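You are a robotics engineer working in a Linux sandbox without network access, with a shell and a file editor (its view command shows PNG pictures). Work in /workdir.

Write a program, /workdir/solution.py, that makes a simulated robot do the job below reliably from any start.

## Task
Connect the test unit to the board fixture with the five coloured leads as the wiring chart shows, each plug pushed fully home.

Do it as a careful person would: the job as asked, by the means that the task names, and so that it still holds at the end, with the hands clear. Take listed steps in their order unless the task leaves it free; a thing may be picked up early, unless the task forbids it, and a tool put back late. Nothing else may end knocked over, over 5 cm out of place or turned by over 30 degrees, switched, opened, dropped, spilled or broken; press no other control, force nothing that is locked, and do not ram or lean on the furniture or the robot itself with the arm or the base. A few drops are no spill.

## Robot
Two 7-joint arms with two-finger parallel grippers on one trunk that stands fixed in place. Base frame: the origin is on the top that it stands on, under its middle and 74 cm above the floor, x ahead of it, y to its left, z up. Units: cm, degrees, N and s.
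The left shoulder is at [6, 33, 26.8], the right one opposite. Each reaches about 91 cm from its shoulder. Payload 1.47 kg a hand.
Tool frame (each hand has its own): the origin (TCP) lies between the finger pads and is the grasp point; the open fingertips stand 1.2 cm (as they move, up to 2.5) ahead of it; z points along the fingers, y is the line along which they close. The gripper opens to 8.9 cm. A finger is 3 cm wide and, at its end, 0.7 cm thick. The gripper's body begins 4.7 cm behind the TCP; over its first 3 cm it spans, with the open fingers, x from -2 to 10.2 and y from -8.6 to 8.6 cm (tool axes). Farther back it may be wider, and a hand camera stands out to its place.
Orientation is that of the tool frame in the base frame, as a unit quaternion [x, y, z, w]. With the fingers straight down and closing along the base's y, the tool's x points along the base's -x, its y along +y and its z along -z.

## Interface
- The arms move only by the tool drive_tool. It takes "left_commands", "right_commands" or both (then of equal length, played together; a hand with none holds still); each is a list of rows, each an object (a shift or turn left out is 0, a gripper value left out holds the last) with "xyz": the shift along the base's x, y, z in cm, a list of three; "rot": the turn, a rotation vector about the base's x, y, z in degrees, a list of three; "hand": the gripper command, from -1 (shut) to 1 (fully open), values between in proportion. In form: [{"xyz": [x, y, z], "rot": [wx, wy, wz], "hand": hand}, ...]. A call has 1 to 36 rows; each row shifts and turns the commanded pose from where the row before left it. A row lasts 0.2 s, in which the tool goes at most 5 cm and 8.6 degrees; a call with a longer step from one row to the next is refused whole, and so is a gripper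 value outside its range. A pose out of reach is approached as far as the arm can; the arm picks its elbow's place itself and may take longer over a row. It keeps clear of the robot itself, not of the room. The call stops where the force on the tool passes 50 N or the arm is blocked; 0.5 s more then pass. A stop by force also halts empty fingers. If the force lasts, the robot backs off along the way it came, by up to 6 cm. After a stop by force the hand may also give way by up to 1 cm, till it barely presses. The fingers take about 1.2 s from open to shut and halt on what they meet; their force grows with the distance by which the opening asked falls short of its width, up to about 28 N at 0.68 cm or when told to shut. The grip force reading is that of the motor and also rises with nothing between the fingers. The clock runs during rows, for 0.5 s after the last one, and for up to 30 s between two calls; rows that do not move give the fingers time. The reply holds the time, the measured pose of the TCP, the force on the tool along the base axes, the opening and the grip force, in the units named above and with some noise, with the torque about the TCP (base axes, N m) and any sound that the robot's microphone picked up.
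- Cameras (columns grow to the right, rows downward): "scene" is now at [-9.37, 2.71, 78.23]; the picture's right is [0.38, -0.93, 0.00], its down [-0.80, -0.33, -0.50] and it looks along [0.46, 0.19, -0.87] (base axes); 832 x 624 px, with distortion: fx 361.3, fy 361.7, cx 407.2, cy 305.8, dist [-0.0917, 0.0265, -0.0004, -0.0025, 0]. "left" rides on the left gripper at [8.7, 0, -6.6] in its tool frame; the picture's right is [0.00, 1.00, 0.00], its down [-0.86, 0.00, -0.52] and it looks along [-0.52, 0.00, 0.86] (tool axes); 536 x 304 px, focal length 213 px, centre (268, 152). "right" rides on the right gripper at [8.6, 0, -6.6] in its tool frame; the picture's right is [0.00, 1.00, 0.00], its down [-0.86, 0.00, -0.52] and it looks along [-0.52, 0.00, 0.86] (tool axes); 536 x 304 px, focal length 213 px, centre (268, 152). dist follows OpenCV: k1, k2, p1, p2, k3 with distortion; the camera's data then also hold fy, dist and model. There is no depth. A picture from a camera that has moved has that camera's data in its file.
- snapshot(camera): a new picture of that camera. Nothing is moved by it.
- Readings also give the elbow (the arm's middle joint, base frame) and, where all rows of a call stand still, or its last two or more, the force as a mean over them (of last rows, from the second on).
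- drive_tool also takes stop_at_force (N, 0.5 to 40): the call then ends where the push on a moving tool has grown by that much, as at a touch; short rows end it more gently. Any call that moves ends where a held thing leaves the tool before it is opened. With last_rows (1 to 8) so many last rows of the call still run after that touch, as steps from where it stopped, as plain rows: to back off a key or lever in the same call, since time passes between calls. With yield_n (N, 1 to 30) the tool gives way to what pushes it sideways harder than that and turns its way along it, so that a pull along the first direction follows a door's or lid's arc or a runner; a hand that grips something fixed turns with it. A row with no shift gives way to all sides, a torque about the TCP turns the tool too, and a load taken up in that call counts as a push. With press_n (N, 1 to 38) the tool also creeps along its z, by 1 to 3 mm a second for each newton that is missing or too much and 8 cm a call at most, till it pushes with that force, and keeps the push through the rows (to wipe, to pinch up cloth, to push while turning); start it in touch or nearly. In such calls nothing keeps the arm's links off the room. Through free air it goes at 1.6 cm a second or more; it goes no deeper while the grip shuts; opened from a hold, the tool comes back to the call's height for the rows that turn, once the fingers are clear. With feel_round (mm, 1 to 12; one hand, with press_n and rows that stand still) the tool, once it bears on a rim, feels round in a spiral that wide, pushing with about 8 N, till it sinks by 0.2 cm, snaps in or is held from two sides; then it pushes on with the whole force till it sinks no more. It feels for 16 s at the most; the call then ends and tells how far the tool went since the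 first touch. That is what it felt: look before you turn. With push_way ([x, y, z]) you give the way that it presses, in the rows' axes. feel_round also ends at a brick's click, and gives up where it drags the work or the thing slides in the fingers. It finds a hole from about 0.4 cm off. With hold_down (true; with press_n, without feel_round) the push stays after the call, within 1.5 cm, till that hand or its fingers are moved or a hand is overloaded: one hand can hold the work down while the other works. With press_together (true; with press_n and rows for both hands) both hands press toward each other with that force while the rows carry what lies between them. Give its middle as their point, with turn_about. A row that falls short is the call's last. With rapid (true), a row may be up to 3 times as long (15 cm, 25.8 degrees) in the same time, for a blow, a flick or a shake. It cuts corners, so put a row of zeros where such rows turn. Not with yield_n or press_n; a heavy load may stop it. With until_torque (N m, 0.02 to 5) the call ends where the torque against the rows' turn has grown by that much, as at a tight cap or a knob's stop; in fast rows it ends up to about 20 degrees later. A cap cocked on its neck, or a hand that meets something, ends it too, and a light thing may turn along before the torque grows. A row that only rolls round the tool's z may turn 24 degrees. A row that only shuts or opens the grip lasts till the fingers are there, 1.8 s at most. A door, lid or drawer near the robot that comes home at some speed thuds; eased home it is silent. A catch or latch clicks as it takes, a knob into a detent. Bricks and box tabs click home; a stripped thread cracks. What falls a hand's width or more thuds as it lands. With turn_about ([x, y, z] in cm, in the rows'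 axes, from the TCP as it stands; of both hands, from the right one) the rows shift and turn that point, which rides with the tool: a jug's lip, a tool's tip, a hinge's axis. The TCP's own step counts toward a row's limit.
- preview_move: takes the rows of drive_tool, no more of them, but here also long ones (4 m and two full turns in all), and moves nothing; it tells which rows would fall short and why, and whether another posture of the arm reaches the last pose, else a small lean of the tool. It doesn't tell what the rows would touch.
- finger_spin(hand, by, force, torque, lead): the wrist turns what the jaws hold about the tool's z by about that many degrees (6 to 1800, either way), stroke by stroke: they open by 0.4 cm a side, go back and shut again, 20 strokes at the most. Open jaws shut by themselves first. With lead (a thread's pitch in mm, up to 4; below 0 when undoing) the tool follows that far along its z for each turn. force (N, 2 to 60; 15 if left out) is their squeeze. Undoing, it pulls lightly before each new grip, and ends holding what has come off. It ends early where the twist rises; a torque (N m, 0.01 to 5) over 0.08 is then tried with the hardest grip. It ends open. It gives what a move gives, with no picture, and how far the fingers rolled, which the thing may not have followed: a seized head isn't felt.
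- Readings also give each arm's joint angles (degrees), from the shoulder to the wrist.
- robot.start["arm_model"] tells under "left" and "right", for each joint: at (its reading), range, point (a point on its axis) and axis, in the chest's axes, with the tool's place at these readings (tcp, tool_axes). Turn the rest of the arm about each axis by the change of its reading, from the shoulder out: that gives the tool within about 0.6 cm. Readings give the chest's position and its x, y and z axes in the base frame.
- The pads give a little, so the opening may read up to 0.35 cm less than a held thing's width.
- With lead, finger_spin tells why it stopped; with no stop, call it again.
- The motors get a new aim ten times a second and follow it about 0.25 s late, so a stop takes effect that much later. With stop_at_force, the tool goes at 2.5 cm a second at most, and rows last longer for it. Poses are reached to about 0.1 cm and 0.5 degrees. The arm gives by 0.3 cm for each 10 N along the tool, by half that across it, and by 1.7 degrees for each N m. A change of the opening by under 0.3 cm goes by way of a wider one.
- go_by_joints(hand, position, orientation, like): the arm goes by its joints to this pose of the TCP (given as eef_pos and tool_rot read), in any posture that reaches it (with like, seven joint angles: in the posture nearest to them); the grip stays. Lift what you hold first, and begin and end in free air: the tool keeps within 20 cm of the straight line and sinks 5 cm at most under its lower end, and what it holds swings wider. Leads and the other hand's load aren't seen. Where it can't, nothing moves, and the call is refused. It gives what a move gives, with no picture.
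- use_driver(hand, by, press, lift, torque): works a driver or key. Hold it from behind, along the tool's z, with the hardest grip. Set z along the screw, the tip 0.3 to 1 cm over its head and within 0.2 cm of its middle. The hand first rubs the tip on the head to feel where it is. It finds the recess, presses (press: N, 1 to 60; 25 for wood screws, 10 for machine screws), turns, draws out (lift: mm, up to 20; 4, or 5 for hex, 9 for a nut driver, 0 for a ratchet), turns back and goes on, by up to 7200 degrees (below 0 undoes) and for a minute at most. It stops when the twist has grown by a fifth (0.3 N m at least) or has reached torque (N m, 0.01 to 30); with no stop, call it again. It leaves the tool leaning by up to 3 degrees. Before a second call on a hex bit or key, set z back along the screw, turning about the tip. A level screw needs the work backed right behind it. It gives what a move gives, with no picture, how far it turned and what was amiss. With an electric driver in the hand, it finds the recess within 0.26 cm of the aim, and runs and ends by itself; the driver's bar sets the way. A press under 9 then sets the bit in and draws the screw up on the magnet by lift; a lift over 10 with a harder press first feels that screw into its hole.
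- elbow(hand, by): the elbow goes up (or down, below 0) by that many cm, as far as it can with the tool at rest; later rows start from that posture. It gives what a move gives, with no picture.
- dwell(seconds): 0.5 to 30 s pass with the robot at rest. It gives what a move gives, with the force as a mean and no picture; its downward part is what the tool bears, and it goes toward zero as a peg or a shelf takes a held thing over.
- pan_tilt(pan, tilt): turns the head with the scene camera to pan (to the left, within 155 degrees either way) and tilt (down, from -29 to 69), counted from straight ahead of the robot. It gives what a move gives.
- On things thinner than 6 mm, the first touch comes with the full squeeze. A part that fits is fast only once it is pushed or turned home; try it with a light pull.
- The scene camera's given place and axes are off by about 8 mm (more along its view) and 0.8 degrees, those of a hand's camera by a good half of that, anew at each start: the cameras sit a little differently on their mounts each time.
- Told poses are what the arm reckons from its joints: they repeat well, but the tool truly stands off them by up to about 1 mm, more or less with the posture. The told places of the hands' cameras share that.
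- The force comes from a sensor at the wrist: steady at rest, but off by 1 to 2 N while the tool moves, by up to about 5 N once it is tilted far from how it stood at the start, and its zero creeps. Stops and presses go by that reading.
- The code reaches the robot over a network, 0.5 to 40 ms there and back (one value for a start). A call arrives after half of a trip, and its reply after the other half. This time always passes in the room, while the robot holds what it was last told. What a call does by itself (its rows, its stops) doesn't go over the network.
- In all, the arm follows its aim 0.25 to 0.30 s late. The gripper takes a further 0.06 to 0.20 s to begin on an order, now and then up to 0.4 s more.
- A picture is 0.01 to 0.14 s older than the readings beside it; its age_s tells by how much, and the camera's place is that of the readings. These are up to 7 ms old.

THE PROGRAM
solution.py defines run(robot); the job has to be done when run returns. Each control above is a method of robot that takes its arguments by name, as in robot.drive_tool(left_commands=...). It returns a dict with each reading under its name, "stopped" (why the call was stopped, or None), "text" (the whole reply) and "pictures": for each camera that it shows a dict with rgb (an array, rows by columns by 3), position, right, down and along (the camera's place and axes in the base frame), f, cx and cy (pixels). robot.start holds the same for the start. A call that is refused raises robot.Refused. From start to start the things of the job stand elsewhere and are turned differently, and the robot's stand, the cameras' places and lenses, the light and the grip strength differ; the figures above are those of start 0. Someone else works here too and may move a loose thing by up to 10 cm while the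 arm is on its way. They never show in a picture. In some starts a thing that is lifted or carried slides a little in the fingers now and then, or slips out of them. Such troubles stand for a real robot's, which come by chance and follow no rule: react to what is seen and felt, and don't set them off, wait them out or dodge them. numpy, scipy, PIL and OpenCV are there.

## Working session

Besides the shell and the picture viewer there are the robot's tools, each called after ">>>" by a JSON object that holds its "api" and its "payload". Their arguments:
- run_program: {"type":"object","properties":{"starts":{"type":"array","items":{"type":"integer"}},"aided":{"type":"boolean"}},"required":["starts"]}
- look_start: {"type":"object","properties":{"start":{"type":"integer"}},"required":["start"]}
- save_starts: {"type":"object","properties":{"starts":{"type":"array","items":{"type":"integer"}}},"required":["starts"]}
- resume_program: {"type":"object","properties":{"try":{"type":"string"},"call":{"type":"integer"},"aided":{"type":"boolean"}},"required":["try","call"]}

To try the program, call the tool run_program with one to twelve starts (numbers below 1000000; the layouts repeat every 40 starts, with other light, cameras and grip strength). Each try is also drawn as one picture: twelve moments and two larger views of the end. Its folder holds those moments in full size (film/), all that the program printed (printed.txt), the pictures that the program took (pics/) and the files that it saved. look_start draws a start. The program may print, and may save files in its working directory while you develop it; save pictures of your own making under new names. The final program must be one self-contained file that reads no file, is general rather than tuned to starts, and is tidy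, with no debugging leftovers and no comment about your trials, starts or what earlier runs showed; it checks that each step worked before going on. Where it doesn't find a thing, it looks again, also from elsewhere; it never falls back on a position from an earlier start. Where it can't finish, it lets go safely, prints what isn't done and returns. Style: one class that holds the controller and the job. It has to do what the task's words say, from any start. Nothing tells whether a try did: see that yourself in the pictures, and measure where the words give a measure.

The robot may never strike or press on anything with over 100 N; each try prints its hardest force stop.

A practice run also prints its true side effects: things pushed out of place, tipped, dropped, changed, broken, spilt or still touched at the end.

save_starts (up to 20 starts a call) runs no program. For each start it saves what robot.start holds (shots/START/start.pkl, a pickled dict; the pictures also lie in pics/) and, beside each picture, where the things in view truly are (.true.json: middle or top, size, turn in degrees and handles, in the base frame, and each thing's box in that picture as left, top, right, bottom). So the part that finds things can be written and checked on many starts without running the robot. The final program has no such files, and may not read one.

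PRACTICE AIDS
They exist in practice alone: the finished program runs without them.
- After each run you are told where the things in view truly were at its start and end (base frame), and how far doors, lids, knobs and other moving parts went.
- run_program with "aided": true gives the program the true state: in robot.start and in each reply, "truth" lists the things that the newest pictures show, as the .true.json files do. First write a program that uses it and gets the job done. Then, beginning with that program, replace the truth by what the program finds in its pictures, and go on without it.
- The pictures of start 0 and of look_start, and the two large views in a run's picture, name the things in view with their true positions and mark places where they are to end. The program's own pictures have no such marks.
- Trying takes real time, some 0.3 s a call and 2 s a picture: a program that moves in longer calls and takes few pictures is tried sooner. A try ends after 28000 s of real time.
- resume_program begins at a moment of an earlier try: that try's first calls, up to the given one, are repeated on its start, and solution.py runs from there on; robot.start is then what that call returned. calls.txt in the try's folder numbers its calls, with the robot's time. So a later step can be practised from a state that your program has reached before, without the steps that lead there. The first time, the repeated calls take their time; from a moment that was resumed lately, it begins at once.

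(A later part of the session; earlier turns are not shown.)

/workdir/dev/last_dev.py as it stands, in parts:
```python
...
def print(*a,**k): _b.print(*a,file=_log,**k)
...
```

```bash
cd /workdir && sed -n 574,1080p solution.py
```

```text
class LeadJob:
    """Finds the sockets, reads the chart, and plugs in the leads one end at a time."""

    def __init__(self, robot):
        self.robot = robot
        self.state = robot.start
        self.model = {hand: {key: np.array(value, float) for key, value in robot.start["arm_model"][hand].items()}
                      for hand in HANDS}
        self.chest = np.array(robot.start["chest position"])
        self.aim = {}
        for hand in HANDS:
            self.take_aim(hand)
        self.mount = {hand: np.zeros(7) for hand in HANDS}
        self.sightings = {hand: [] for hand in HANDS}
        self.rows = {}
        self.origin, self.yaw = np.zeros(3), 0.0
        self.wiring = {}
        self.plugged, self.unplugged, self.in_doubt = set(), set(), False
        self.loose, self.layers, self.map_range = [], None, None
        self.misses, self.pulls, self.phantoms, self.spent_spots = [], [], [], []
        self.faults = collections.Counter()

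    # ------------------------------------------------------------ frames

    def world(self, u, n, z):
        return self.origin + u * direction(self.yaw) + n * direction(self.yaw - 90) + z * UP

    def bench(self, points):
        return (points - self.origin) @ np.stack([direction(self.yaw), direction(self.yaw - 90), UP], axis=1)

    def facing(self, u, n, z, swing=0.0, pitch=0.0):
        """A tool pose, given in bench coordinates, that looks at the socket faces."""
        return np.r_[self.world(u, n, z), self.yaw + 90 + swing, pitch, 0.0]

    def home(self, hand):
        return self.facing(-21 if hand == "right" else 21, 18.5, 24)

    # ------------------------------------------------------------ motion

    def tool(self, hand):
        return np.array(self.state[hand + "_eef_pos"]), Rotation.from_quat(self.state[hand + "_tool_rot"]).as_matrix()

    def take_aim(self, hand):
        """Take the measured pose for the commanded one, its heading wound as the wrist joint is."""
        place, axes = self.tool(hand)
        wrist = self.state[hand + "_joint angles"][6] * np.sign(self.model[hand]["axis"][0][2])
        self.aim[hand] = tool_pose(place, axes, self.neutral_heading(hand, place) - wrist)

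    def neutral_heading(self, hand, place):
        return bearing(place - self.chest - self.model[hand]["point"][0]) + 180

    def posture(self, hand, pose):
        return arm_posture(self.model[hand], pose[:3] - self.chest, tool_axes(pose))

    def rows_through(self, hand, poses, step, angle):
        """Rows that lead through the poses in straight lines."""
        rows, last = [], self.aim[hand]
        for pose in poses:
            pose = np.array(pose, float)
            neutral = self.neutral_heading(hand, pose[:3])
            pose[3] = neutral + wrap(pose[3] - neutral)
            change = pose - last
            count = int(np.ceil(max(np.linalg.norm(change[:3]) / step, np.abs(change[3:]).sum() / angle, 1e-6)))
            for between in np.linspace(last, pose, count + 1)[1:]:
                rows.append({"xyz": (between - last)[:3].tolist(),
                             "rot": turn_between(tool_axes(last), tool_axes(between)).tolist()})
                last = between
        return rows

    def reaches(self, hand, *poses):
        rows = self.rows_through(hand, poses, 30, 45)
        return "every row is in reach" in self.robot.preview_move(**{hand + "_commands": rows})["text"]

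    def drive(self, hand, rows, **options):
        self.state = self.robot.drive_tool(**{hand + "_commands": rows}, **options)
        self.take_aim(hand)
        self.in_doubt |= self.heard("pop")

    def heard(self, sound):
        return any(line.startswith("heard") and sound in line for line in self.state["text"].splitlines())

    def move(self, hand, *poses, opening=None, step=4.5, rest=1, **options):
        """Drive through the poses. True if the tool was not stopped and arrived."""
        rows = self.rows_through(hand, poses, step, 8.3)
        if opening is not None:
            rows[0]["hand"] = 2 * opening / FULL_OPENING - 1
        rows += [{}] * rest
        for first in range(0, len(rows), 36):
            self.drive(hand, rows[first:first + 36], **options)
            if self.state["stopped"]:
                return False
        return self.is_at(hand, poses[-1])

    def is_at(self, hand, pose):
        return np.linalg.norm(self.aim[hand][:3] - pose[:3]) < 0.7

    def grip(self, hand, opening):
        """Open or shut the fingers where they stand. Returns the opening that they reach."""
        self.move(hand, self.aim[hand], opening=opening, rest=2)
        return self.state[hand + "_opening"]

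    def go_home(self, hand):
        """Lift the empty hand clear of everything and take it, in its plain posture, to where it overlooks the bench."""
        home = self.home(hand)
        if self.is_at(hand, home):
            return
        if self.aim[hand][2] < 16:
            above = raised(self.aim[hand], max(self.aim[hand][2], 10.5))
            self.move(hand, above, self.way_out(above, 17), rest=0)
        arrived = self.move(hand, home, opening=FULL_OPENING)
        if not arrived or abs(self.state[hand + "_joint angles"][2]) > 18:
            self.settle(hand, home)

    def way_out(self, pose, height=CARRY_HEIGHT):
        """The pose lifted to a height and moved clear of the boxes' faces."""
        out = raised(pose, height)
        out[:3] += max(8 - self.bench(out[:3])[1], 0) * direction(self.yaw - 90)
        return out

    def withdraw(self):
        for hand in sorted(HANDS, key=lambda hand: self.aim[hand][2]):
            self.go_home(hand)

    def make_room(self, hand):
        """Take the other hand out of this one's way."""
        other, parked = ("left", self.facing(36, 16, 28)) if hand == "right" else ("right", self.facing(-27, 42, 28))
        if not self.is_at(other, parked):
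            self.withdraw()
            self.move(other, parked, rest=0)

    def settle(self, hand, pose):
        """Go to a pose in free air and bring the arm into its plain posture there."""
        joints = self.posture(hand, pose)
        if joints is not None:
            try:
                self.state = self.robot.go_by_joints(
                    hand=hand, position=pose[:3].tolist(), like=joints.tolist(),
                    orientation=Rotation.from_matrix(tool_axes(pose)).as_quat().tolist())
                self.take_aim(hand)
            except self.robot.Refused:
                pass
        return self.is_at(hand, pose) or self.move(hand, pose)

    def look(self, camera):
        picture = self.robot.snapshot(camera=camera)["pictures"][camera]
        view = corrected(picture, self.mount.get(camera, np.zeros(7)))
        if camera in HANDS:
            view.update(tool=self.tool(camera), opening=self.state[camera + "_opening"])
        return view

    # ------------------------------------------------------------ finding the boxes

    def find_bench(self):
        """Place the bench frame roughly, from the bundle of leads that lies along the boxes."""
        line = lead_line(corrected(self.robot.start["pictures"]["scene"], np.zeros(7)))
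        for pan, tilt in ((0, 60), (30, 55), (-30, 55), (10, 45)):
            if line is not None:
                break
            self.state = self.robot.pan_tilt(pan=pan, tilt=tilt)
            line = lead_line(self.look("scene"))
        if line is None:
            raise RuntimeError("the leads are nowhere to be seen")
        self.yaw = line[1]
        self.origin = line[0] - 17 * direction(self.yaw - 90)

    def find_boxes(self):
        """Look for the two rows of sockets and lay the bench frame through them."""
        for u, n, z, swing in ((-8, 24, 28, 0), (-8, 16, 28, 0), (-12, 30, 30, 0), (-20, 22, 30, -25), (-4, 22, 22, 15)):
            self.settle("right", self.facing(u, n, z, swing, 12))
            view = self.look("right")
            for guess in (0, -6, 6):
                rows = find_rows(view, self.world(0, guess, SOCKET_HEIGHT), self.yaw)[:2]
                if len(rows) == 2:
                    rows.sort(key=lambda row: self.bench(row[:3])[0])
                    self.rows = {hand: np.array(rows) for hand in HANDS}
                    self.lay_frame(rows)
                    return
        raise RuntimeError("the sockets are nowhere to be seen")

    def lay_frame(self, rows):
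        self.origin = (rows[0][:3] + rows[1][:3]) / 2 * [1, 1, 0]
        self.yaw = bearing(rows[1][:3] - rows[0][:3])

    def sight_sockets(self, hand, view, reach):
        """Note where the sockets show in a picture and refit the hand's camera to all such notes."""
        seen = []
        for box, row in enumerate(self.rows[hand]):
            for socket, place in enumerate(socket_places(row)):
                if np.linalg.norm(place - view["at"]) < 50 and in_picture(view, project(view, place), 10):
                    pixel = socket_pixel(view, place, row[3], reach)
                    if pixel is not None:
                        seen.append((box, socket, pixel))
        if len(seen) < 2:
            return 0
        self.sightings[hand].append((view["told"], *(np.array(column) for column in zip(*seen))))
        self.mount[hand], self.rows[hand] = adjust(self.sightings[hand], self.mount[hand], self.rows[hand])
        return len(seen)

    def calibrate(self, hand):
        """View the nearer box's sockets from several sides. Returns the readings of its labels."""
        box = HANDS.index(hand)
        middle = self.bench(self.rows[hand][box][:3])[0]
        inward = 1 if hand == "right" else -1
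        self.sight_sockets(hand, self.look(hand), 1.6)
        pictures = []
        for u, n, z, swing, pitch in ((0, 5, 12, 0, 35), (-4, 5, 14, -35 * inward, 15), (6, 5, 14, 35 * inward, 15),
                                      (0, 4, 12, 0, 0)):
            if self.move(hand, self.facing(middle + inward * u, n, z, swing, pitch), rest=2):
                view = self.look(hand)
                if self.sight_sockets(hand, view, 1.4):
                    pictures.append(view["told"])
        self.go_home(hand)
        if not pictures:
            raise RuntimeError("the sockets can't be seen from close by")
        return [socket_labels(corrected(picture, self.mount[hand]), self.rows[hand][box]) for picture in pictures]

    def read_chart(self, labels):
        """Find each lead's two sockets by matching what the chart says with the boxes' labels.

        Each entry is taken from the view that shows it best; one that no view shows gets the socket left over.
        """
        likeness = np.zeros((len(BOXES), len(COLOURS), len(COLOURS)))
        for pose in ((30, 4, 27, -15, 48), (36, -6, 35, 0, 27), (24, 6, 30, -35, 46), (26, 8, 28, -5, 45),
                     (38, 6, 30, -10, 38), (20, 14, 30, -20, 42)):
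            self.move("left", self.facing(*pose), rest=2)
            for known, column, readings in zip(likeness, chart_entries(self.look("left")), labels):
                match = np.max([column @ reading.T for reading in readings], axis=0)
                clearer = match.max(axis=1) > np.maximum(known.max(axis=1), 0.55)
                known[clearer] = match[clearer]
            sockets, margins = zip(*map(pair_up, likeness))
            if likeness.any(axis=2).all() and min(margins) > 0.25:
                break
        if min(margins) < 0.1:
            raise RuntimeError("the wiring chart can't be read")
        self.wiring = dict(zip(COLOURS, zip(*sockets)))

    def survey(self):
        """Find the sockets, measure them with both hands' cameras, and read the chart."""
        self.find_bench()
        self.find_boxes()
        self.move("right", self.home("right"))
        high = self.aim["left"].copy()
        high[2] = max(high[2], 42)
        self.move("left", high)
        self.settle("left", self.home("left") + [0, 0, 16, 0, 0, 0])
        self.move("left", self.home("left"), rest=2)
        labels = [self.calibrate("right")]
        self.rows["left"] = self.rows["right"].copy()
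        labels.append(self.calibrate("left"))
        self.lay_frame([self.rows["right"][0], self.rows["left"][1]])
        self.read_chart(labels)

    # ------------------------------------------------------------ seeing the leads

    def map_points(self, height):
        return plane_grid(self.world(0, 0, height), direction(self.yaw), direction(self.yaw - 90), MAP_U, MAP_N)

    def on_open_bench(self, points):
        """Which points are clear of the boxes and of the robot's own feet."""
        local = self.bench(points)
        clear = (np.abs(local[..., 0]) > self.box_reach()) | (local[..., 1] > -0.4)
        return clear & (local[..., 1] < BENCH_EDGE) & (self.foot_distance(points) > FOOT_RADIUS + 0.7)

    def foot_distance(self, points):
        """How far points are from the nearest of the head's mast and the two arms' bases."""
        feet = [np.zeros(3)] + [self.model[hand]["point"][0] for hand in HANDS]
        return np.min([np.linalg.norm((points - foot - self.chest)[..., :2], axis=-1) for foot in feet], axis=0)

    def box_reach(self):
        return self.bench(self.rows["left"][1][:3])[0] + BOX_HALF_WIDTH

    def study(self, view, distance):
        """Add to a hand camera's view where it sees past the fingers and where each lead's colour shows."""
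        view["free"] = ~finger_mask(view)
        points = self.map_points(0)[::4, ::4]
        pixels = project(view, points)
        local = self.bench(points)
        plain = in_picture(view, pixels) & (local[..., 1] > 1) & (local[..., 1] < 24) & self.on_open_bench(points)
        plain &= sample(view["free"].astype(np.float32), pixels) > 0.99
        colours = sample(view["rgb"], pixels)[plain] if plain.sum() > 30 else view["rgb"][view["free"]]
        view["cover"] = coverage(view["rgb"], np.median(colours, axis=0), view["focal"][0] / distance)
        return view

    def lead_map(self, view, height):
        """The view's colours on a level grid over the bench, and which cells it sees."""
        points = self.map_points(height)
        pixels = project(view, points)
        seen = in_picture(view, pixels, 1) & self.on_open_bench(points)
        seen &= sample(view["free"].astype(np.float32), pixels) > 0.99
        return np.array([sample(layer, pixels) * seen for layer in view["cover"]]), seen

    def find_plugs(self, view, colours):
        """The plugs of these colours that a view shows lying on the bench."""
        layers, _ = self.lead_map(view, BODY_HALF)
        points = self.map_points(BODY_HALF)
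        plugs = []
        for colour in colours:
            solid = (layers[COLOURS.index(colour)] > 0.5).astype(np.uint8)
            bulk = cv2.GaussianBlur(solid.astype(np.float32), (0, 0), 0.65 / MAP_STEP)
            peaks = np.argwhere((bulk > 0.47) & (bulk == ndimage.maximum_filter(bulk, int(3 / MAP_STEP))))
            for i, j in sorted(peaks.tolist(), key=lambda peak: -bulk[tuple(peak)])[:4]:
                near = np.linalg.norm(points - points[i, j], axis=2)
                tail = points[(solid > 0) & (near > 2.3) & (near < 4.0)]
                ways = [bearing(points[i, j] - spot) for spot in tail]
                headings = [max(ways, key=lambda way: np.sum(np.abs(wrap(np.array(ways) - way)) < 15))] if ways else []
                plug = fit_lying(view, colour, points[i, j], headings or [self.yaw])
                if plug["overlap"] < 0.82:
                    plug = fit_lying(view, colour, points[i, j], plug["heading"] + np.arange(0, 360, 60))
                if plug["overlap"] > 0.55:
                    plugs.append(plug)
        return plugs

    def on_map(self, layer, points):
        local = self.bench(points)
        cells = np.reshape([local[..., 1] - MAP_N[0], local[..., 0] - MAP_U[0]], (2, -1)) / MAP_STEP
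        return ndimage.map_coordinates(layer, cells, order=1, mode="nearest").reshape(local.shape[:-1])

    def cable_map(self, colour):
        """The map of one lead, with a blurred and faint cable brought up to strength."""
        layer = self.layers[COLOURS.index(colour)]
        return layer / ndimage.maximum_filter(layer, 7).clip(0.55, 1)

    def distance_to(self, colours):
        """A map of the distance to the nearest lead of these colours."""
        leads = self.layers[[COLOURS.index(colour) for colour in colours]].max(axis=0)
        return ndimage.distance_transform_edt(cv2.GaussianBlur(leads, (0, 0), 0.8) < 0.35) * MAP_STEP

    def room(self, colour):
        return self.distance_to([other for other in COLOURS if other != colour])

    def socket(self, hand, colour, box):
        """The mouth of a lead's socket in a box, as this hand has measured it, and the way into it."""
        row = self.rows[hand][box]
        return socket_places(row)[self.wiring[colour][box]], direction(row[3] + 90)

    def seated_pixels(self, view, colour, box):
        """Pixels along the plug that sits in a socket."""
        mouth, inward = self.socket(HANDS[box], colour, box)
        return project(view, mouth - np.outer(np.linspace(1.0, 3.0, 12), inward))

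    def standing_out(self, view, colour, box):
        """How far a plug stands out from being home in its socket, or None if the view shows no plug there."""
        mouth, inward = self.socket(HANDS[box], colour, box)
        axes = plug_axes(bearing(inward))
        gap, overlap = fit_outline([view], colour, lambda x: (mouth - inward * (BODY_LENGTH / 2 + x[0]), axes),
                                   [0.0], np.ones(1))
        return gap[0] if overlap > 0.55 and -0.5 < gap[0] < PIN_LENGTH else None

    def note_leads(self, view, candidates):
        """Add what a view shows to the map of the leads and to the list of possible plugs."""
        layers, seen = self.lead_map(view, CABLE_RADIUS)
        distance = np.where(seen, np.linalg.norm(self.map_points(0) - view["at"], axis=2), np.inf)
        self.layers = np.where(distance < self.map_range, layers, self.layers).astype(np.float32)
        self.map_range = np.minimum(distance, self.map_range)
        for plug in self.find_plugs(view, [colour for colour in COLOURS if self.free_ends(colour)]):
            pixel = project(view, plug["at"])
            seated = [self.seated_pixels(view, colour, box) for colour, box in self.plugged if colour == plug["colour"]]
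            if in_picture(view, pixel, 18) and all(np.linalg.norm(line - pixel, axis=1).min() > 12 for line in seated):
                plug["merit"] = plug["overlap"] - 0.008 * np.linalg.norm(plug["at"] - view["at"])
                plug["hidden"] = overlaid(view, plug)
                candidates.append(plug)

    def free_ends(self, colour):
        return [box for box in (0, 1) if (colour, box) not in self.plugged]

    def sort_plugs(self, candidates):
        """Keep the best candidates, one for each end that is not plugged in, and give each its box."""
        self.loose = []
        for colour in COLOURS:
            boxes, kept = self.free_ends(colour), []
            taken = [place for shade, place in self.phantoms if shade == colour]
            for plug in sorted(candidates, key=lambda plug: -plug["merit"]):
                if plug["colour"] == colour and all(np.linalg.norm(plug["at"] - place) > 3.5 for place in taken):
                    kept.append(plug)
                    taken.append(plug["at"])
            kept = sorted(kept[:len(boxes)], key=lambda plug: self.bench(plug["at"])[0])
            if len(kept) == 1 and self.bench(kept[0]["at"])[0] > 0:
                boxes.reverse()
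            self.loose += [dict(plug, box=box) for plug, box in zip(kept, boxes)]
        return len(self.loose) + len(self.plugged) == 2 * len(COLOURS)

    def take_stock(self):
        """Look over the bench for the loose plugs and the cables."""
        self.withdraw()
        views = [self.study(self.look(hand), 33) for hand in HANDS]
        self.layers = np.zeros((len(COLOURS), len(MAP_N), len(MAP_U)), np.float32)
        self.map_range = np.full(self.layers.shape[1:], np.inf)
        candidates = []
        for view in views:
            self.note_leads(view, candidates)
        for hand, u, n, z, swing in (("right", -16, 10, 18, 0), ("left", 16, 10, 18, 0),
                                     ("right", -28, 12, 22, 40), ("left", 34, 8, 22, -20)):
            if self.sort_plugs(candidates):
                return
            self.move(hand, self.facing(u, n, z, swing), rest=2)
            self.note_leads(self.study(self.look(hand), z + 9), candidates)
            self.go_home(hand)
        if not self.sort_plugs(candidates):
            self.phantoms, self.in_doubt = [], True

    # ------------------------------------------------------------ planning

    def clearance(self, pose, but=None, opening=GRASP_OPENING):
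        """How far the hand stays from the boxes, the robot's feet and the plugs, bar one that it is after."""
        points = pose[:3] + HAND_POINTS[opening] @ tool_axes(pose).T
        local = self.bench(points)
        gaps = [self.foot_distance(points) - np.where(points[:, 2] < BOX_HEIGHT, FOOT_RADIUS, FOOT_RADIUS - 2)]
        for box, hand in enumerate(HANDS):
            u = self.bench(self.rows[hand][box][:3])[0]
            left, right = u - BOX_HALF_WIDTH, u + BOX_HALF_WIDTH
            gaps.append(block_distance(local, (left, -BOX_DEPTH, -9), (right, 0, BOX_HEIGHT)))
        gaps.append(block_distance(local, (left + 3, -BOX_DEPTH, -9), (right - 3, -1.5, BOARD_HEIGHT)))
        for colour, box in self.plugged:
            u = self.bench(self.socket(HANDS[box], colour, box)[0])[0]
            gaps.append(block_distance(local, (u - BODY_HALF, 0, -9), (u + BODY_HALF, 5.5, SOCKET_HEIGHT + BODY_HALF)))
        for plug in self.loose:
            if but is None or (plug["colour"], plug["box"]) != (but["colour"], but["box"]):
                own = (points - plug["at"]) @ plug_axes(plug["heading"])
                gaps.append(block_distance(own, (-2.3, -0.5, -9), (2.6, 0.5, BODY_HALF)))
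        return np.min(gaps)

    def fits(self, hand, pose, but=None, opening=GRASP_OPENING):
        """Whether the hand can come down along its fingers to a pose."""
        way_down = [pose, raised(pose, pose[2] + 3), raised(pose, HOVER_HEIGHT)]
        return (all(self.clearance(step, but, opening) > 0.15 for step in way_down)
                and all(self.posture(hand, step) is not None for step in (pose, raised(pose, HOVER_HEIGHT + 4))))

    def lowered(self, pose, room, gap):
        """The pose moved along the fingers until their tips are a gap above the bench, and above any other cable."""
        axes = tool_axes(pose)
        tips = pose[:3] + TIP_POINTS @ axes.T
        floor = np.where(self.on_map(room, tips) < 0.2, 2 * CABLE_RADIUS + 0.07, gap)
        return raised(pose, pose[2] + (floor - tips[:, 2]).max())

    def plug_grasp(self, plug, room, style):
        """The pose that grasps a plug in a style (flip, pitch, roll), or None if the hand has no room for it."""
        flip, pitch, roll = style
        pose = np.r_[plug["at"], plug["heading"] + flip, pitch, roll]
        pose[:3] += tool_axes(pose) @ [0 if flip else GRASP_SETBACK, 0, -2.2]
        pose = self.lowered(pose, room, 0.05 if roll else 0.18)
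        depth = (plug["at"] - pose[:3]) @ tool_axes(pose)[:, 2]
        return pose if depth < TIP_AHEAD + 0.16 and self.clearance(pose, plug) > 0.15 else None

    def plugging_hand(self, plug):
        """The hand nearer to the plug's box; after every third failure the other one takes its turn."""
        return HANDS[(plug["box"] + self.faults[plug["colour"], plug["box"]] // 3) % 2]

    def grasps(self, plug):
        """The best few ways to grasp a plug, as (hand, style, pose)."""
        room = self.room(plug["colour"])
        first = self.plugging_hand(plug)
        found = []
        for flip, pitch, roll in itertools.product((0, 180), (0, 14, -12), (0, 8, -8, 13, -13, 18, -18)):
            pose = self.plug_grasp(plug, room, (flip, pitch, roll))
            if pose is not None:
                penalty = (abs(roll) + abs(pitch)) / 5 + 8 * (flip > 0 or pitch < 0)
                found += [(penalty + 8 * (hand != first), hand, (flip, pitch, roll), pose) for hand in HANDS]
        ranked = [grasp[1:] for grasp in sorted(found, key=lambda grasp: grasp[0])]
        return list(itertools.islice((grasp for grasp in ranked if self.fits(grasp[0], grasp[2], plug)), 8))

    def anchor(self, colour, box):
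        """Where a lead's cable is free to bend once it is plugged into a box."""
        mouth, inward = self.socket(HANDS[box], colour, box)
        return (mouth - 7 * inward) * [1, 1, 0]

    def other_end(self, plug):
        """Where the lead's other end is, if that is known, and whether it is plugged in."""
        if (plug["colour"], 1 - plug["box"]) in self.plugged:
            return self.anchor(plug["colour"], 1 - plug["box"]), True
        others = [other["at"] for other in self.loose
                  if other["colour"] == plug["colour"] and other["box"] != plug["box"]]
        return (others[0] if others else None), False

    def ends_over(self, plug):
        """The leads that pass within a finger's reach of a plug, nearest first, each by its end on that side."""
        body = plug["at"] + np.outer(np.linspace(-1.5, 2.5, 9), direction(plug["heading"]))
        gaps = sorted((self.on_map(self.distance_to([colour]), body).mean(), colour)
                      for colour in COLOURS if colour != plug["colour"])
        return [(colour, int(self.bench(plug["at"])[0] > 0)) for gap, colour in gaps if gap < 2.0]

    def crowded(self, plug):
        """Whether another lead crosses a ring round the place where the fingers take a plug."""
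        others = np.delete(self.layers, COLOURS.index(plug["colour"]), axis=0).max(axis=0)
        centre = plug["at"] - GRASP_SETBACK * direction(plug["heading"])
        radius = np.linalg.norm(self.map_points(BODY_HALF) - centre, axis=2)
        return np.mean(others[(radius > 2.4) & (radius < 2.95)] > 0.5) > 0.014

    def setbacks(self, plug):
        return noted(self.misses + self.pulls, plug)

    def urgency(self, plug):
        """Low for a plug that later leads would bury and whose plugging in spoils nothing for the others."""
        u, n, _ = self.bench(plug["at"])
        cost = n + max(abs(u) - 20, 0)
        anchor = self.anchor(plug["colour"], plug["box"])
        end, fixed = self.other_end(plug)
        if end is not None and not fixed:
            dragged = trailed(end, anchor, LEAD_LENGTH - 7)
            pull = np.linalg.norm((dragged - end)[:2])
            cost += 0.4 * pull + 12 * (pull > 2 and self.bench(dragged)[1] < 8)
        onward = self.world(0, 14, 0) if end is None else end
        mouth = self.socket(HANDS[plug["box"]], plug["colour"], plug["box"])[0] * [1, 1, 0]
        hanging = np.r_[np.linspace(mouth, anchor, 6), np.linspace(anchor, anchor + 12 * unit(onward - anchor), 8)]
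        for other in self.loose:
            cost += 25 * (other is not plug and np.linalg.norm(hanging - other["at"], axis=1).min() < 4.5)
        return cost + 6 * self.setbacks(plug) + 3 * self.faults[plug["colour"], plug["box"]] + 15 * plug["hidden"]
```

```bash
cd /workdir && sed -n 1080,1590p solution.py
```

```text
    def open_ground(self, points, room):
        """How good places are for a plug to lie: clear of other leads, of the boxes and of the bench's edge."""
        u, n, _ = np.moveaxis(self.bench(points), -1, 0)
        inside = np.minimum.reduce([n - 13, BENCH_EDGE - 8 - n, 34 - np.abs(u), self.foot_distance(points) - 19])
        return np.minimum(self.on_map(room, points), 2.6) + 0.6 * np.minimum(inside, 0)

    def cable_grasps(self, plug):
        """Places to pinch a plug's cable, nearest to the plug first, as (hand, pose)."""
        own = self.cable_map(plug["colour"])
        ridge = cv2.GaussianBlur(own, (0, 0), 0.25 / MAP_STEP)
        points = self.map_points(CABLE_RADIUS)
        strand = points[own > 0.4]
        crest = (ridge > 0.25) & (ridge == ndimage.maximum_filter(ridge, (7, 1))) | \
                (ridge > 0.25) & (ridge == ndimage.maximum_filter(ridge, (1, 7)))
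        room = self.room(plug["colour"])
        end, fixed = self.other_end(plug)
        nearest = 5 + 2 * max(noted(self.pulls, plug) - 1, 0)
        for spot in sorted(points[crest], key=lambda spot: np.linalg.norm(spot - plug["at"])):
            distance = np.linalg.norm(spot - plug["at"])
            near = strand[np.linalg.norm(strand - spot, axis=1) < 2.0]
            if distance < nearest or len(near) < 25 or self.on_map(room, spot) < 1.3:
                continue
            if noted(self.spent_spots, dict(plug, at=spot)):
                continue
            if end is not None and np.linalg.norm(spot - end) < (8 if fixed else 5):
                continue
            _, spread, ways = np.linalg.svd(near - near.mean(axis=0), full_matrices=False)
            if spread[0] < 0.95 * np.sqrt(len(near)) or spread[1] > 0.25 * spread[0]:
                continue
            nearest = distance + 0.7
            hands = HANDS if self.bench(spot)[0] < -4 else HANDS[::-1]
            for hand, flip in itertools.product(hands, (0, 180)):
                pose = self.lowered(np.r_[near.mean(axis=0), bearing(ways[0]) + flip, 0, 0], room, 0.0)
                if pose[2] < TIP_AHEAD + 0.1 and self.fits(hand, pose):
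                    yield hand, pose

    def sweeps(self, plug):
        """Poses, nearest to a plug first, that lean the shut fingertips in between its cable and the boxes."""
        cells = self.bench(self.map_points(0))
        strip = (cells[..., 1] > 0.6) & (cells[..., 1] < 7)
        own = strip & (self.cable_map(plug["colour"]) > 0.4)
        leads = own | strip & (self.layers.max(axis=0) > 0.4)
        for u in sorted(np.arange(-24, 25, 1.5), key=lambda u: abs(u - self.bench(plug["at"])[0]))[:18]:
            in_line = np.abs(cells[..., 0] - u) < FINGER_HALF
            if (own & in_line).sum() < 20:
                continue
            n = np.percentile(cells[leads & in_line, 1], 5) - 0.35
            spot = self.world(u, max(n, 1.5), 0.12)
            if noted(self.spent_spots, dict(plug, at=spot)) or any(
                    np.linalg.norm(other["at"] - spot) < 4 for other in self.loose):
                continue
            for side, hand in itertools.product((1, -1), HANDS[::-1 if u > -4 else 1]):
                pose = np.r_[spot, self.yaw + 90 + 90 * side, 0, -side * (36 if n < 2.5 else 26)]
                pose[:3] -= tool_axes(pose) @ [0, 0.75 * side, TIP_AHEAD]
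                if self.fits(hand, pose, opening=0):
                    yield hand, spot, pose

    # ------------------------------------------------------------ handling

    def hover(self, hand, pose):
        """Bring the hand over a grasp. Returns what its camera shows there, or None."""
        above = raised(pose, HOVER_HEIGHT)
        if not self.move(hand, raised(pose, HOVER_HEIGHT + 4), above, opening=GRASP_OPENING, rest=2):
            return None
        if self.state[hand + "_opening"] < GRASP_OPENING / 2:
            raise RuntimeError(f"the {hand} gripper does not open")
        return self.study(self.look(hand), HOVER_HEIGHT + 8)

    def come_down(self, hand, pose):
        """Lower the hand to a pose by feel. Returns how far above it the hand stopped."""
        near = raised(pose, pose[2] + 1.8)
        if self.move(hand, raised(pose, np.clip(self.aim[hand][2], near[2], CARRY_HEIGHT)), near, step=2.0, rest=0):
            self.move(hand, pose, step=0.2, stop_at_force=4)
        return self.tool(hand)[0][2] - pose[2]

    def holds(self, hand):
        return abs(self.state[hand + "_opening"] - 2 * BODY_HALF) < 0.2

    def take_hold(self, hand, leeway):
        """Shut the fingers on a plug little by little. False if a light squeeze finds more than the plug in them."""
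        width = 2 * BODY_HALF
        if self.state[hand + "_opening"] > width + 0.7:
            self.grip(hand, width + 0.4)
        if self.grip(hand, width - 0.1) > width + leeway:
            return False
        self.grip(hand, width - 0.5)
        self.grip(hand, 0)
        return self.holds(hand)

    def flatten(self, hand, plug, pose):
        """Take a plug lightly by its top and slide the fingers down it, to level one that has its tail in the air."""
        depth = (plug["at"] - pose[:3]) @ tool_axes(pose)[:, 2]
        self.move(hand, raised(pose, pose[2] + TIP_AHEAD + 0.25 - depth), step=0.5)
        self.grip(hand, 2 * BODY_HALF + 0.4)
        self.grip(hand, 2 * BODY_HALF - 0.1)
        self.move(hand, pose, step=0.15, stop_at_force=SNAG_FORCE)

    def let_go(self, hand):
        self.grip(hand, GRASP_OPENING)

    def look_closely(self, hand, plug, pose):
        """The plug as it shows from right above its grasp, though it may have been moved, or None."""
        view = self.hover(hand, pose)
        if view is None:
            return None
        layers, visible = self.lead_map(view, CABLE_RADIUS)
        self.layers = np.where(visible, layers, self.layers).astype(np.float32)
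        seen = fit_lying(view, plug["colour"], plug["at"], [plug["heading"], plug["heading"] + 180])
        if seen["overlap"] < 0.65:
            nearby = [other for other in self.find_plugs(view, [plug["colour"]])
                      if np.linalg.norm(other["at"] - plug["at"]) < 13]
            seen = max(nearby + [seen], key=lambda other: other["overlap"])
        if seen["overlap"] < 0.5:
            self.phantoms.append((plug["colour"], plug["at"]))
            return None
        return dict(plug, **seen, hidden=overlaid(view, seen))

    def line_up(self, plug):
        """Bring a hand over a plug. Returns the hand, the plug as seen from there, the grasp's style and its pose."""
        for _ in range(3):
            for hand, style, pose in self.grasps(plug):
                self.make_room(hand)
                if self.reaches(hand, raised(pose, HOVER_HEIGHT + 4), pose, self.way_out(pose)):
                    break
            else:
                return None
            seen = self.look_closely(hand, plug, pose)
            if seen is None or seen["hidden"] > 0.12 + 0.15 * self.setbacks(plug):
                return None
            pose = self.plug_grasp(seen, self.room(plug["colour"]), style)
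            if (pose is not None and np.linalg.norm(seen["at"] - plug["at"]) < 2
                    and abs(wrap(seen["heading"] - plug["heading"])) < 20):
                return hand, seen, style, pose
            plug = seen
        return None

    def pick_up(self, hand, plug, style, pose):
        """Grasp a plug, and nothing else, and lift it. Returns its middle in the tool frame, or None."""
        setbacks, roll = self.setbacks(plug), np.radians(abs(style[2]))
        short = self.come_down(hand, pose)
        place, axes = self.tool(hand)
        if short > 0.22 + 0.04 * setbacks or (plug["at"] - place) @ axes[:, 2] > TIP_AHEAD + 0.3:
            return None
        if self.faults[plug["colour"], plug["box"]] and not roll:
            self.flatten(hand, plug, pose)
        held = self.take_hold(hand, 0.11 + 0.45 * roll + 0.04 * setbacks if self.crowded(plug) else BODY_HALF)
        place, axes = self.tool(hand)
        middle = (plug["at"] + UP * BODY_HALF * (np.cos(roll) + np.sin(roll) - 1) - place) @ axes * [1, 0, 1]
        view = self.study(self.look(hand), 9)
        caught = overlaid(view, dict(plug, at=place + axes @ middle, heading=self.aim[hand][3] + style[0]))
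        if not held or caught > 0.22 + 0.06 * setbacks:
            self.let_go(hand)
            return None
        clear = raised(self.aim[hand], self.aim[hand][2] + 1.0)
        back = clear - np.r_[1.5 * direction(plug["heading"]), 0, 0, 0]
        if self.clearance(back, plug) < 0:
            back = clear
        if self.carry(hand, clear, back, raised(back, CARRY_HEIGHT)):
            return middle
        self.come_down(hand, pose)
        self.let_go(hand)
        return None

    def carry(self, hand, *poses):
        """Take the held plug through the poses. False if its cable snags or it slips out."""
        return self.move(hand, *poses, step=1.5, rest=0, stop_at_force=SNAG_FORCE) and self.holds(hand)

    def holding(self, middle, place, heading, pitch):
        """The tool pose that holds a plug level, with its middle at a place."""
        pose = np.r_[place, heading, pitch, 0.0]
        pose[:3] -= tool_axes(pose) @ middle
        return pose

    def socket_path(self, hand, plug, middle, pitch):
        """The poses on the way to the plug's socket; the last one has the plug home."""
        mouth, inward = self.socket(hand, plug["colour"], plug["box"])
        poses = [self.holding(middle, mouth + SAG * UP - inward * (BODY_LENGTH / 2 + out), bearing(inward), pitch)
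                 for out in (6.5, PIN_LENGTH + 1.8, PIN_LENGTH + 1.2, 0)]
        poses[0][2] = poses[1][2] = CARRY_HEIGHT
        return poses

    def press(self, hand, inward, rows, **options):
        """Push the held plug toward its socket while the rows run. True if it snaps in."""
        self.drive(hand, rows, press_n=PUSH_FORCE, push_way=inward.tolist(), **options)
        return self.heard("snap")

    def rock(self, hand, mouth, inward, pitches):
        """Pitch the hand about the socket's mouth, pushing, until a plug that is held askew lines up and snaps in."""
        axis = np.cross(inward, UP)
        for goal in pitches:
            while abs(goal - self.aim[hand][4]) > 2:
                step = 3 * np.sign(goal - self.aim[hand][4])
                before = self.aim[hand][4]
                if self.press(hand, inward, [{"rot": (axis * step / 2).tolist()}] * 2 + [{}],
                              turn_about=(mouth - self.aim[hand][:3]).tolist()):
                    return True
                if abs(self.state[hand + "_wrist_force"][2]) > 20 or (self.aim[hand][4] - before) / step < 0.3:
                    break
        return False

    def push_home(self, hand, plug, path):
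        """Feel the held plug into its socket and push until it snaps in; failing that, draw it out again."""
        mouth, inward = self.socket(hand, plug["colour"], plug["box"])
        snapped = self.press(hand, inward, [{}] * 5, feel_round=7)
        off = self.aim[hand][:3] - path[-1][:3]
        if not snapped and -off @ inward < PIN_LENGTH - 0.4:
            pitch = path[-1][4]
            snapped = self.rock(hand, mouth, inward, (pitch + 20, pitch - 8)[::1 if off[2] > -0.05 else -1])
        if snapped and self.holds(hand):
            return True
        self.draw_out(hand, path)
        return False

    def draw_out(self, hand, path):
        """Draw the held plug straight out of its socket and take it back along its path."""
        inward, out = direction(path[-1][3]), self.aim[hand].copy()
        out[:3] += inward * ((path[1][:3] - out[:3]) @ inward)
        self.move(hand, out, step=0.4)
        self.carry(hand, path[1], path[0])

    def plug_in(self, hand, plug, path):
        """Carry the held plug to its socket and push it home. True if it snapped in there."""
        if not (self.carry(hand, self.way_out(self.aim[hand]), *path[:2]) and self.carry(hand, path[2])):
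            return False
        return self.push_home(hand, plug, path)

    def put_down(self, hand, plug, middle, style):
        """Lay the held plug on an open piece of bench, trailing its cable; if that snags, wherever it has got to."""
        room = self.room(plug["colour"])
        end, fixed = self.other_end(plug)
        spots = self.map_points(BODY_HALF)[::8, ::8].reshape(-1, 3)
        away = spots - (self.world(0, 14, 0) if end is None else end)
        span = np.linalg.norm(away[:, :2], axis=1)
        ways = away * [1, 1, 0] / (span[:, None] + 1e-6)
        merit = np.min([self.open_ground(spots + ways * along, room) for along in (-4, -2, 0, 2)], axis=0)
        merit -= 0.04 * np.abs(self.bench(spots)[:, 0] - (22 if plug["box"] else -22))
        merit -= 0.05 * np.maximum(LEAD_LENGTH - 14 - span, 0)
        merit -= (1.0 if fixed else 0.1) * np.maximum(span - (LEAD_LENGTH - (9 if fixed else 2)), 0)
        out = self.way_out(self.aim[hand])
        for index in np.argsort(-merit)[:800:8]:
            pose = self.holding(middle, spots[index], bearing(ways[index]) + style[0], style[1])
            if self.fits(hand, pose, plug) and self.reaches(hand, out, raised(pose, CARRY_HEIGHT), pose):
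                if self.carry(hand, out, raised(pose, CARRY_HEIGHT)):
                    self.come_down(hand, pose)
                    return
                break
        for here in (self.aim[hand], out):
            pose = self.holding(middle, here[:3] * [1, 1, 0] + UP * BODY_HALF, here[3], style[1])
            if self.clearance(pose, plug) > 0:
                break
        self.come_down(hand, pose)

    def finish_with(self, hand, plug, middle, style, seated):
        """Let go of a plug that is home and rise clear of the box; lay any other plug down."""
        if not seated and self.grip(hand, 0) > CABLE_RADIUS:
            self.put_down(hand, plug, middle, style)
        self.let_go(hand)
        if seated:
            self.plugged.add((plug["colour"], plug["box"]))
            back = self.aim[hand] + np.r_[0.8 * direction(self.yaw - 90) + 0.5 * UP, 0, 0, 0]
            self.move(hand, back, back + np.r_[4 * UP, 0, 0, 0], step=1.0, rest=0)

    def handle(self, plug, insert=True):
        """Pick a plug up and plug it in, or lay it in the open if that can't be done from this grasp."""
        ready = self.line_up(plug)
        middle = None if ready is None else self.pick_up(*ready)
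        if middle is None:
            self.misses.append((plug["colour"], plug["at"]))
            return
        hand, plug, style, _ = ready
        seated = False
        if insert and hand == self.plugging_hand(plug) and style[0] == 0 and style[1] >= 0:
            path = self.socket_path(hand, plug, middle, style[1])
            seated = self.reaches(hand, self.way_out(self.aim[hand]), *path) and self.plug_in(hand, plug, path)
        self.faults[plug["colour"], plug["box"]] += not seated
        self.finish_with(hand, plug, middle, style, seated)

    def rework(self, colour, box, gap, unplug=False):
        """Grasp a plug that stands out of its socket by a gap, and push it home or else unplug it."""
        hand, plug = HANDS[box], {"colour": colour, "box": box}
        middle = np.array([-GRASP_SETBACK, 0, 2.2])
        path = self.socket_path(hand, plug, middle, 0)
        pose = path[-1] - np.r_[gap * direction(path[-1][3]) + SAG * UP, 0, 0, 0]
        self.in_doubt = True
        self.make_room(hand)
        if self.move(hand, raised(pose, HOVER_HEIGHT), opening=GRASP_OPENING) and self.come_down(hand, pose) < 0.5:
            if not self.take_hold(hand, 0.15):
                self.let_go(hand)
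                return
            self.plugged.discard((colour, box))
            if unplug:
                self.draw_out(hand, path)
            seated = not unplug and self.push_home(hand, plug, path)
            self.finish_with(hand, plug, middle, (0, 0, 0), seated)

    def pull_goal(self, hand, plug, pose):
        """Where to take a pinched cable so that the plug follows it toward open bench, or None.

        The cable is stiff: drawn along its length it pushes its other half ahead of it, so it is mostly
        taken sideways, as if the lead swung about its other end.
        """
        length = np.linalg.norm((pose[:3] - plug["at"])[:2])
        along = unit((pose[:3] - plug["at"]) * [1, 1, 0])
        across = np.cross(UP, along)
        follows = np.clip(1.3 - length / 20, 0.15, 0.9)
        room = self.room(plug["colour"])
        end, fixed = self.other_end(plug)
        n = self.bench(pose[:3])[1]
        options = []
        for back, aside in itertools.product((0, 2.5, 5, 8), (0, 3, -3, 6, -6, 9, -9)):
            swing = np.clip(-np.degrees(aside / max(LEAD_LENGTH - length, 1)), -20, 20)
            goal = pose + np.r_[back * along + aside * across + 1.5 * UP, swing, 0, 0]
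            landing = plug["at"] + back * along + follows * aside * across
            slack = np.inf if not fixed else LEAD_LENGTH - 8 - length - np.linalg.norm((goal[:3] - end)[:2])
            if back + abs(aside) > 4 and min(n, 8) <= self.bench(goal[:3])[1] <= max(n, 19):
                merit = np.mean([self.open_ground(landing + step * along, room) for step in (-1.5, 0, 1.5)])
                options.append((merit - 0.15 * back - 0.02 * abs(aside) + min(slack, 0), goal))
        ranked = sorted(options, key=lambda option: -option[0])[:8]
        return next((goal for _, goal in ranked if self.fits(hand, goal)), None)

    def pull_free(self, plug):
        """Pinch the cable of a plug that can't be grasped and draw the plug out. False if there is no way to."""
        if noted(self.pulls, plug) >= MOST_PULLS:
            return False
        for hand, pose in itertools.islice(self.cable_grasps(plug), 12):
            goal = self.pull_goal(hand, plug, pose)
            if goal is None:
                continue
            self.make_room(hand)
            if self.reaches(hand, raised(pose, HOVER_HEIGHT + 4), pose, goal):
                break
        else:
            return False
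        self.pulls.append((plug["colour"], plug["at"]))
        if self.pinch_cable(hand, plug["colour"], pose):
            height = pose[2] + np.clip(0.55 * np.linalg.norm((pose[:3] - plug["at"])[:2]), 3, 9)
            if self.move(hand, raised(self.aim[hand], height), raised(goal, height), step=0.5, rest=0, stop_at_force=8):
                self.move(hand, goal, step=0.5, stop_at_force=8)
        else:
            self.spent_spots.append((plug["colour"], pose[:3] * [1, 1, 0]))
        self.let_go(hand)
        return True

    def pinch_cable(self, hand, colour, pose):
        """Look at a cable from above a pose, come down on it and shut the fingers. True if they hold a cable."""
        view = self.hover(hand, pose)
        if view is None:
            return False
        own = self.lead_map(view, CABLE_RADIUS)[0][COLOURS.index(colour)]
        strand = self.map_points(pose[2])[own > 0.5]
        strand = strand[np.linalg.norm(strand - pose[:3], axis=1) < 2.0]
        if len(strand) < 15:
            return False
        pose = np.r_[strand.mean(axis=0), pose[3:]]
        return self.clearance(pose) > 0 and self.come_down(hand, pose) < 0.2 and 0.05 < self.grip(hand, 0) < 0.6

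    def wipe(self, hand, pose, stroke, **options):
        """Bring the shut fingertips down toward a pose, by feel, and draw them along."""
        self.grip(hand, 0)
        if self.come_down(hand, pose) < 1.8:
            self.move(hand, self.aim[hand], self.aim[hand] + stroke, rest=0, **options)
        self.move(hand, raised(self.aim[hand], CARRY_HEIGHT), opening=GRASP_OPENING)

    def sweep_out(self, plug):
        """Sweep a lead that lies along the boxes' faces out to where it can be grasped. False if there is no way to."""
        if noted(self.pulls, plug) >= MOST_PULLS:
            return False
        for hand, spot, pose in itertools.islice(self.sweeps(plug), 12):
            stroke = np.r_[(8.5 - self.bench(spot)[1]) * direction(self.yaw - 90), 0, 0, 0]
            self.make_room(hand)
            if self.reaches(hand, raised(pose, HOVER_HEIGHT + 4), pose, pose + stroke):
                break
        else:
            return False
        self.pulls.append((plug["colour"], plug["at"]))
        self.spent_spots.append((plug["colour"], spot))
        if self.move(hand, raised(pose, HOVER_HEIGHT + 4), raised(pose, HOVER_HEIGHT), opening=GRASP_OPENING):
            self.wipe(hand, pose, stroke, step=0.3, stop_at_force=SNAG_FORCE)
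        return True

    def slide_aside(self, plugs):
        """Part plugs that lie too close to be grasped: slide one, under the shut fingertips, toward open bench."""
        options = []
        for plug, side in itertools.product(plugs, (90, -90)):
            way = direction(plug["heading"] + side)
            now, then = self.open_ground(plug["at"] + np.outer((0, 2), way), self.room(plug["colour"]))
            if self.bench(plug["at"] + 4 * way)[1] < BENCH_EDGE and self.setbacks(plug) < 4 * MOST_PULLS:
                merit = then - now - 0.5 * self.setbacks(plug)
                above = plug["at"] + 0.3 * way + (BODY_HALF + TIP_AHEAD + 0.3) * UP
                options += [(merit - 0.1 * (hand != HANDS[plug["box"]]), hand, plug, way,
                             np.r_[above, bearing(way) + flip, 0, 0]) for hand in HANDS for flip in (180, 0)]
        for _, hand, plug, way, pose in sorted(options, key=lambda option: -option[0]):
            stroke = np.r_[4 * way, 0, 0, 0]
            if self.fits(hand, pose) and self.fits(hand, pose + stroke):
                self.make_room(hand)
                if self.reaches(hand, raised(pose, HOVER_HEIGHT + 4), pose, pose + stroke):
                    break
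        else:
            return False
        self.pulls.append((plug["colour"], plug["at"]))
        seen = self.look_closely(hand, plug, pose)
        if seen is not None and np.linalg.norm(seen["at"] - plug["at"]) < 1:
            pose[:3] += seen["at"] - plug["at"]
            self.wipe(hand, raised(pose, pose[2] - 1.2), stroke, step=0.15, press_n=SLIDE_FORCE)
        return True

    # ------------------------------------------------------------ the job

    def inspect(self):
        """Look closely at all the sockets, note which plugs are home, and push in any that stands out."""
        gaps = {}
        for box, hand in enumerate(HANDS):
            self.withdraw()
            self.move(hand, self.facing(self.bench(self.rows[hand][box][:3])[0], 3, 15), rest=2)
            view = self.study(self.look(hand), 20)
            gaps.update({(colour, box): self.standing_out(view, colour, box) for colour in COLOURS})
        self.plugged = {end for end, gap in gaps.items() if gap is not None and gap < 0.35}
        self.in_doubt = False
        for (colour, box), gap in gaps.items():
            if gap is not None and (colour, box) not in self.plugged:
                self.rework(colour, box, gap)

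    def move_other_end(self, plug, beyond):
        """Lay a lead's other plug in the open, unless it lies beyond this distance from the boxes. True if tried."""
        for other in self.loose:
            if (other is not plug and other["colour"] == plug["colour"] and other["graspable"]
                    and self.bench(other["at"])[1] < beyond and self.setbacks(other) < 2):
                self.handle(other, insert=False)
                return True
        return False

    def clear_corner(self, plug):
        """Get a plug away from the boxes' faces before other leads hang over it. True if tried."""
        u, n, _ = self.bench(plug["at"])
        if n > 9 or abs(u) > self.box_reach() + 3:
            return False
        means = (self.sweep_out, self.pull_free) if n < 5 else (self.pull_free, self.sweep_out)
        return any(attempt(plug) for attempt in means) or not plug["graspable"] and self.move_other_end(plug, 9)

    def uncover(self, plug):
        """Free a plug that only plugged-in leads cover: pull it out, or unplug one of them. True if tried."""
        ends = self.ends_over(plug)
        if not ends or not self.plugged.issuperset(ends):
            return False
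        if self.pull_free(plug):
            return True
        for end in ends:
            if end not in self.unplugged:
                self.unplugged.add(end)
                self.pulls.append((plug["colour"], plug["at"]))
                self.rework(*end, 0, unplug=True)
                return True
        return False

    def next_step(self):
        """Do the most useful thing for the leads as they lie now. False if there is nothing to be done."""
        ready, stuck, put_aside = [], [], []
        for plug in sorted(self.loose, key=self.urgency):
            plug["graspable"] = bool(self.grasps(plug))
            if not plug["graspable"] or noted(self.misses, plug) > noted(self.pulls, plug):
                stuck.append(plug)
            else:
                (put_aside if (plug["colour"], plug["box"]) in self.unplugged else ready).append(plug)
        for plug in stuck:
            if self.clear_corner(plug) or self.uncover(plug):
                return True
        if not ready and any(self.pull_free(plug) for plug in stuck):
            return True
        for plug in ready + stuck + put_aside:
            if plug["graspable"] and self.setbacks(plug) < 3 * MOST_PULLS:
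                self.handle(plug)
                return True
        return any(self.move_other_end(plug, BENCH_EDGE) for plug in stuck) or self.slide_aside(stuck)

    def connect(self):
        """Plug in end after end, until a close look shows all of them home."""
        idle = 0
        for _ in range(MOST_STEPS):
            if self.in_doubt or len(self.plugged) == 2 * len(COLOURS):
                self.inspect()
            if len(self.plugged) < 2 * len(COLOURS):
                self.take_stock()
                idle = 0 if self.next_step() else idle + 1
            elif not self.in_doubt:
                return
            if idle == 3:
                return

    def stand_clear(self):
        """Set down whatever a hand still holds, and take both hands up and away."""
        for hand in HANDS:
            if self.state[hand + "_opening"] < GRASP_OPENING - 0.4:
                self.come_down(hand, raised(self.aim[hand], TIP_AHEAD + 0.3))
                self.let_go(hand)
        if self.rows:
            self.withdraw()

    def run(self):
        try:
            self.survey()
            self.connect()
        except Exception as trouble:
            print("Stopped:", trouble)
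        self.stand_clear()
        undone = [f"the {colour} lead to the {BOXES[box]}" for colour in COLOURS for box in self.free_ends(colour)]
        print("Not connected: " + ", ".join(undone) if undone else "All five leads are connected as the chart shows.")


def run(robot):
    LeadJob(robot).run()
```

```bash
cd /workdir && python3 - <<'EOF'
import glob, os, cv2, numpy as np
starts=[710,712,715,716,717,719,720,723,729,734,735,744]
tiles=[]
for s in starts:
    fs=sorted(glob.glob(f'runs/056_start{s}/pics/*.png'), key=lambda f:int(os.path.basename(f).split('_')[0]))
    print(s,len(fs),[os.path.basename(f) for f in fs[-2:]])
    row=[]
    for f in fs[-2:][::-1]:
        im=cv2.imread(f)[20:220,90:450].copy()
        cv2.putText(im,str(s),(4,16),0,0.55,(0,255,255),2)
        row.append(im)
    tiles.append(np.hstack(row))
M=np.vstack([np.hstack(tiles[i:i+2]) for i in range(0,12,2)])
cv2.imwrite('/tmp/final_closeups.png',M)
for s in (712,729):
    fs=sorted(glob.glob(f'runs/056_start{s}/pics/*.png'), key=lambda f:int(os.path.basename(f).split('_')[0]))
    print(s,[os.path.basename(f)[:-4] for f in fs])
EOF
cmp solution.py runs/056_start744/solution.py && echo same
```

```text
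710 58 ['312_right.png', '316_left.png']
712 96 ['508_right.png', '512_left.png']
715 57 ['310_right.png', '314_left.png']
716 61 ['336_right.png', '340_left.png']
717 59 ['324_right.png', '328_left.png']
719 59 ['325_right.png', '330_left.png']
720 63 ['338_right.png', '342_left.png']
723 60 ['324_right.png', '328_left.png']
729 75 ['415_right.png', '419_left.png']
734 62 ['343_right.png', '347_left.png']
735 60 ['326_right.png', '330_left.png']
744 57 ['309_right.png', '313_left.png']
712 ['000_scene', '000_left', '000_right', '003_right', '009_right', '011_right', '014_right', '016_right', '019_right', '022_left', '024_left', '027_left', '029_left', '032_left', '037_left', '039_right', '040_left', '057_right', '058_left', '063_left', '072_left', '087_right', '088_left', '093_left', '101_left', '115_right', '116_left', '121_left', '133_right', '134_left', '139_left', '147_left', '159_right', '160_left', '165_right', '170_right', '176_right', '177_left', '181_right', '189_right', '201_right', '202_left', '207_left', '214_left', '227_right', '228_left', '232_left', '240_left', '252_right', '253_left', '257_right', '265_right', '278_right', '279_left', '283_right', '290_right', '303_right', '304_left', '308_left', '319_right', '320_left', '324_right', '329_right', '335_right', '336_left', '341_right', '342_left', '346_right', '357_right', '358_left', '380_right', '384_left', '387_right', '388_left', '392_right', '400_right', '411_right', '412_left', '417_right', '427_right', '428_left', '433_right', '437_right', '438_left', '442_right', '453_right', '454_left', '458_right', '465_right', '477_right', '478_left', '482_right', '485_right', '492_right', '508_right', '512_left']
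729 ['000_scene', '000_left', '000_right', '003_right', '009_right', '011_right', '014_right', '016_right', '019_right', '022_left', '024_left', '027_left', '029_left', '032_left', '037_left', '039_left', '041_right', '042_left', '058_right', '059_left', '064_left', '079_right', '080_left', '085_right', '093_right', '107_right', '108_left', '113_left', '121_left', '136_right', '137_left', '142_right', '150_right', '163_right', '164_left', '169_right', '174_right', '180_right', '181_left', '204_right', '208_left', '212_right', '213_left', '217_left', '225_left', '239_right', '240_left', '244_left', '252_left', '264_right', '265_left', '269_right', '277_right', '289_right', '290_left', '294_right', '302_right', '314_right', '315_left', '320_left', '327_left', '341_right', '342_left', '346_left', '354_left', '365_right', '366_left', '371_right', '378_right', '390_right', '391_left', '395_right', '402_right', '415_right', '419_left']
same
```

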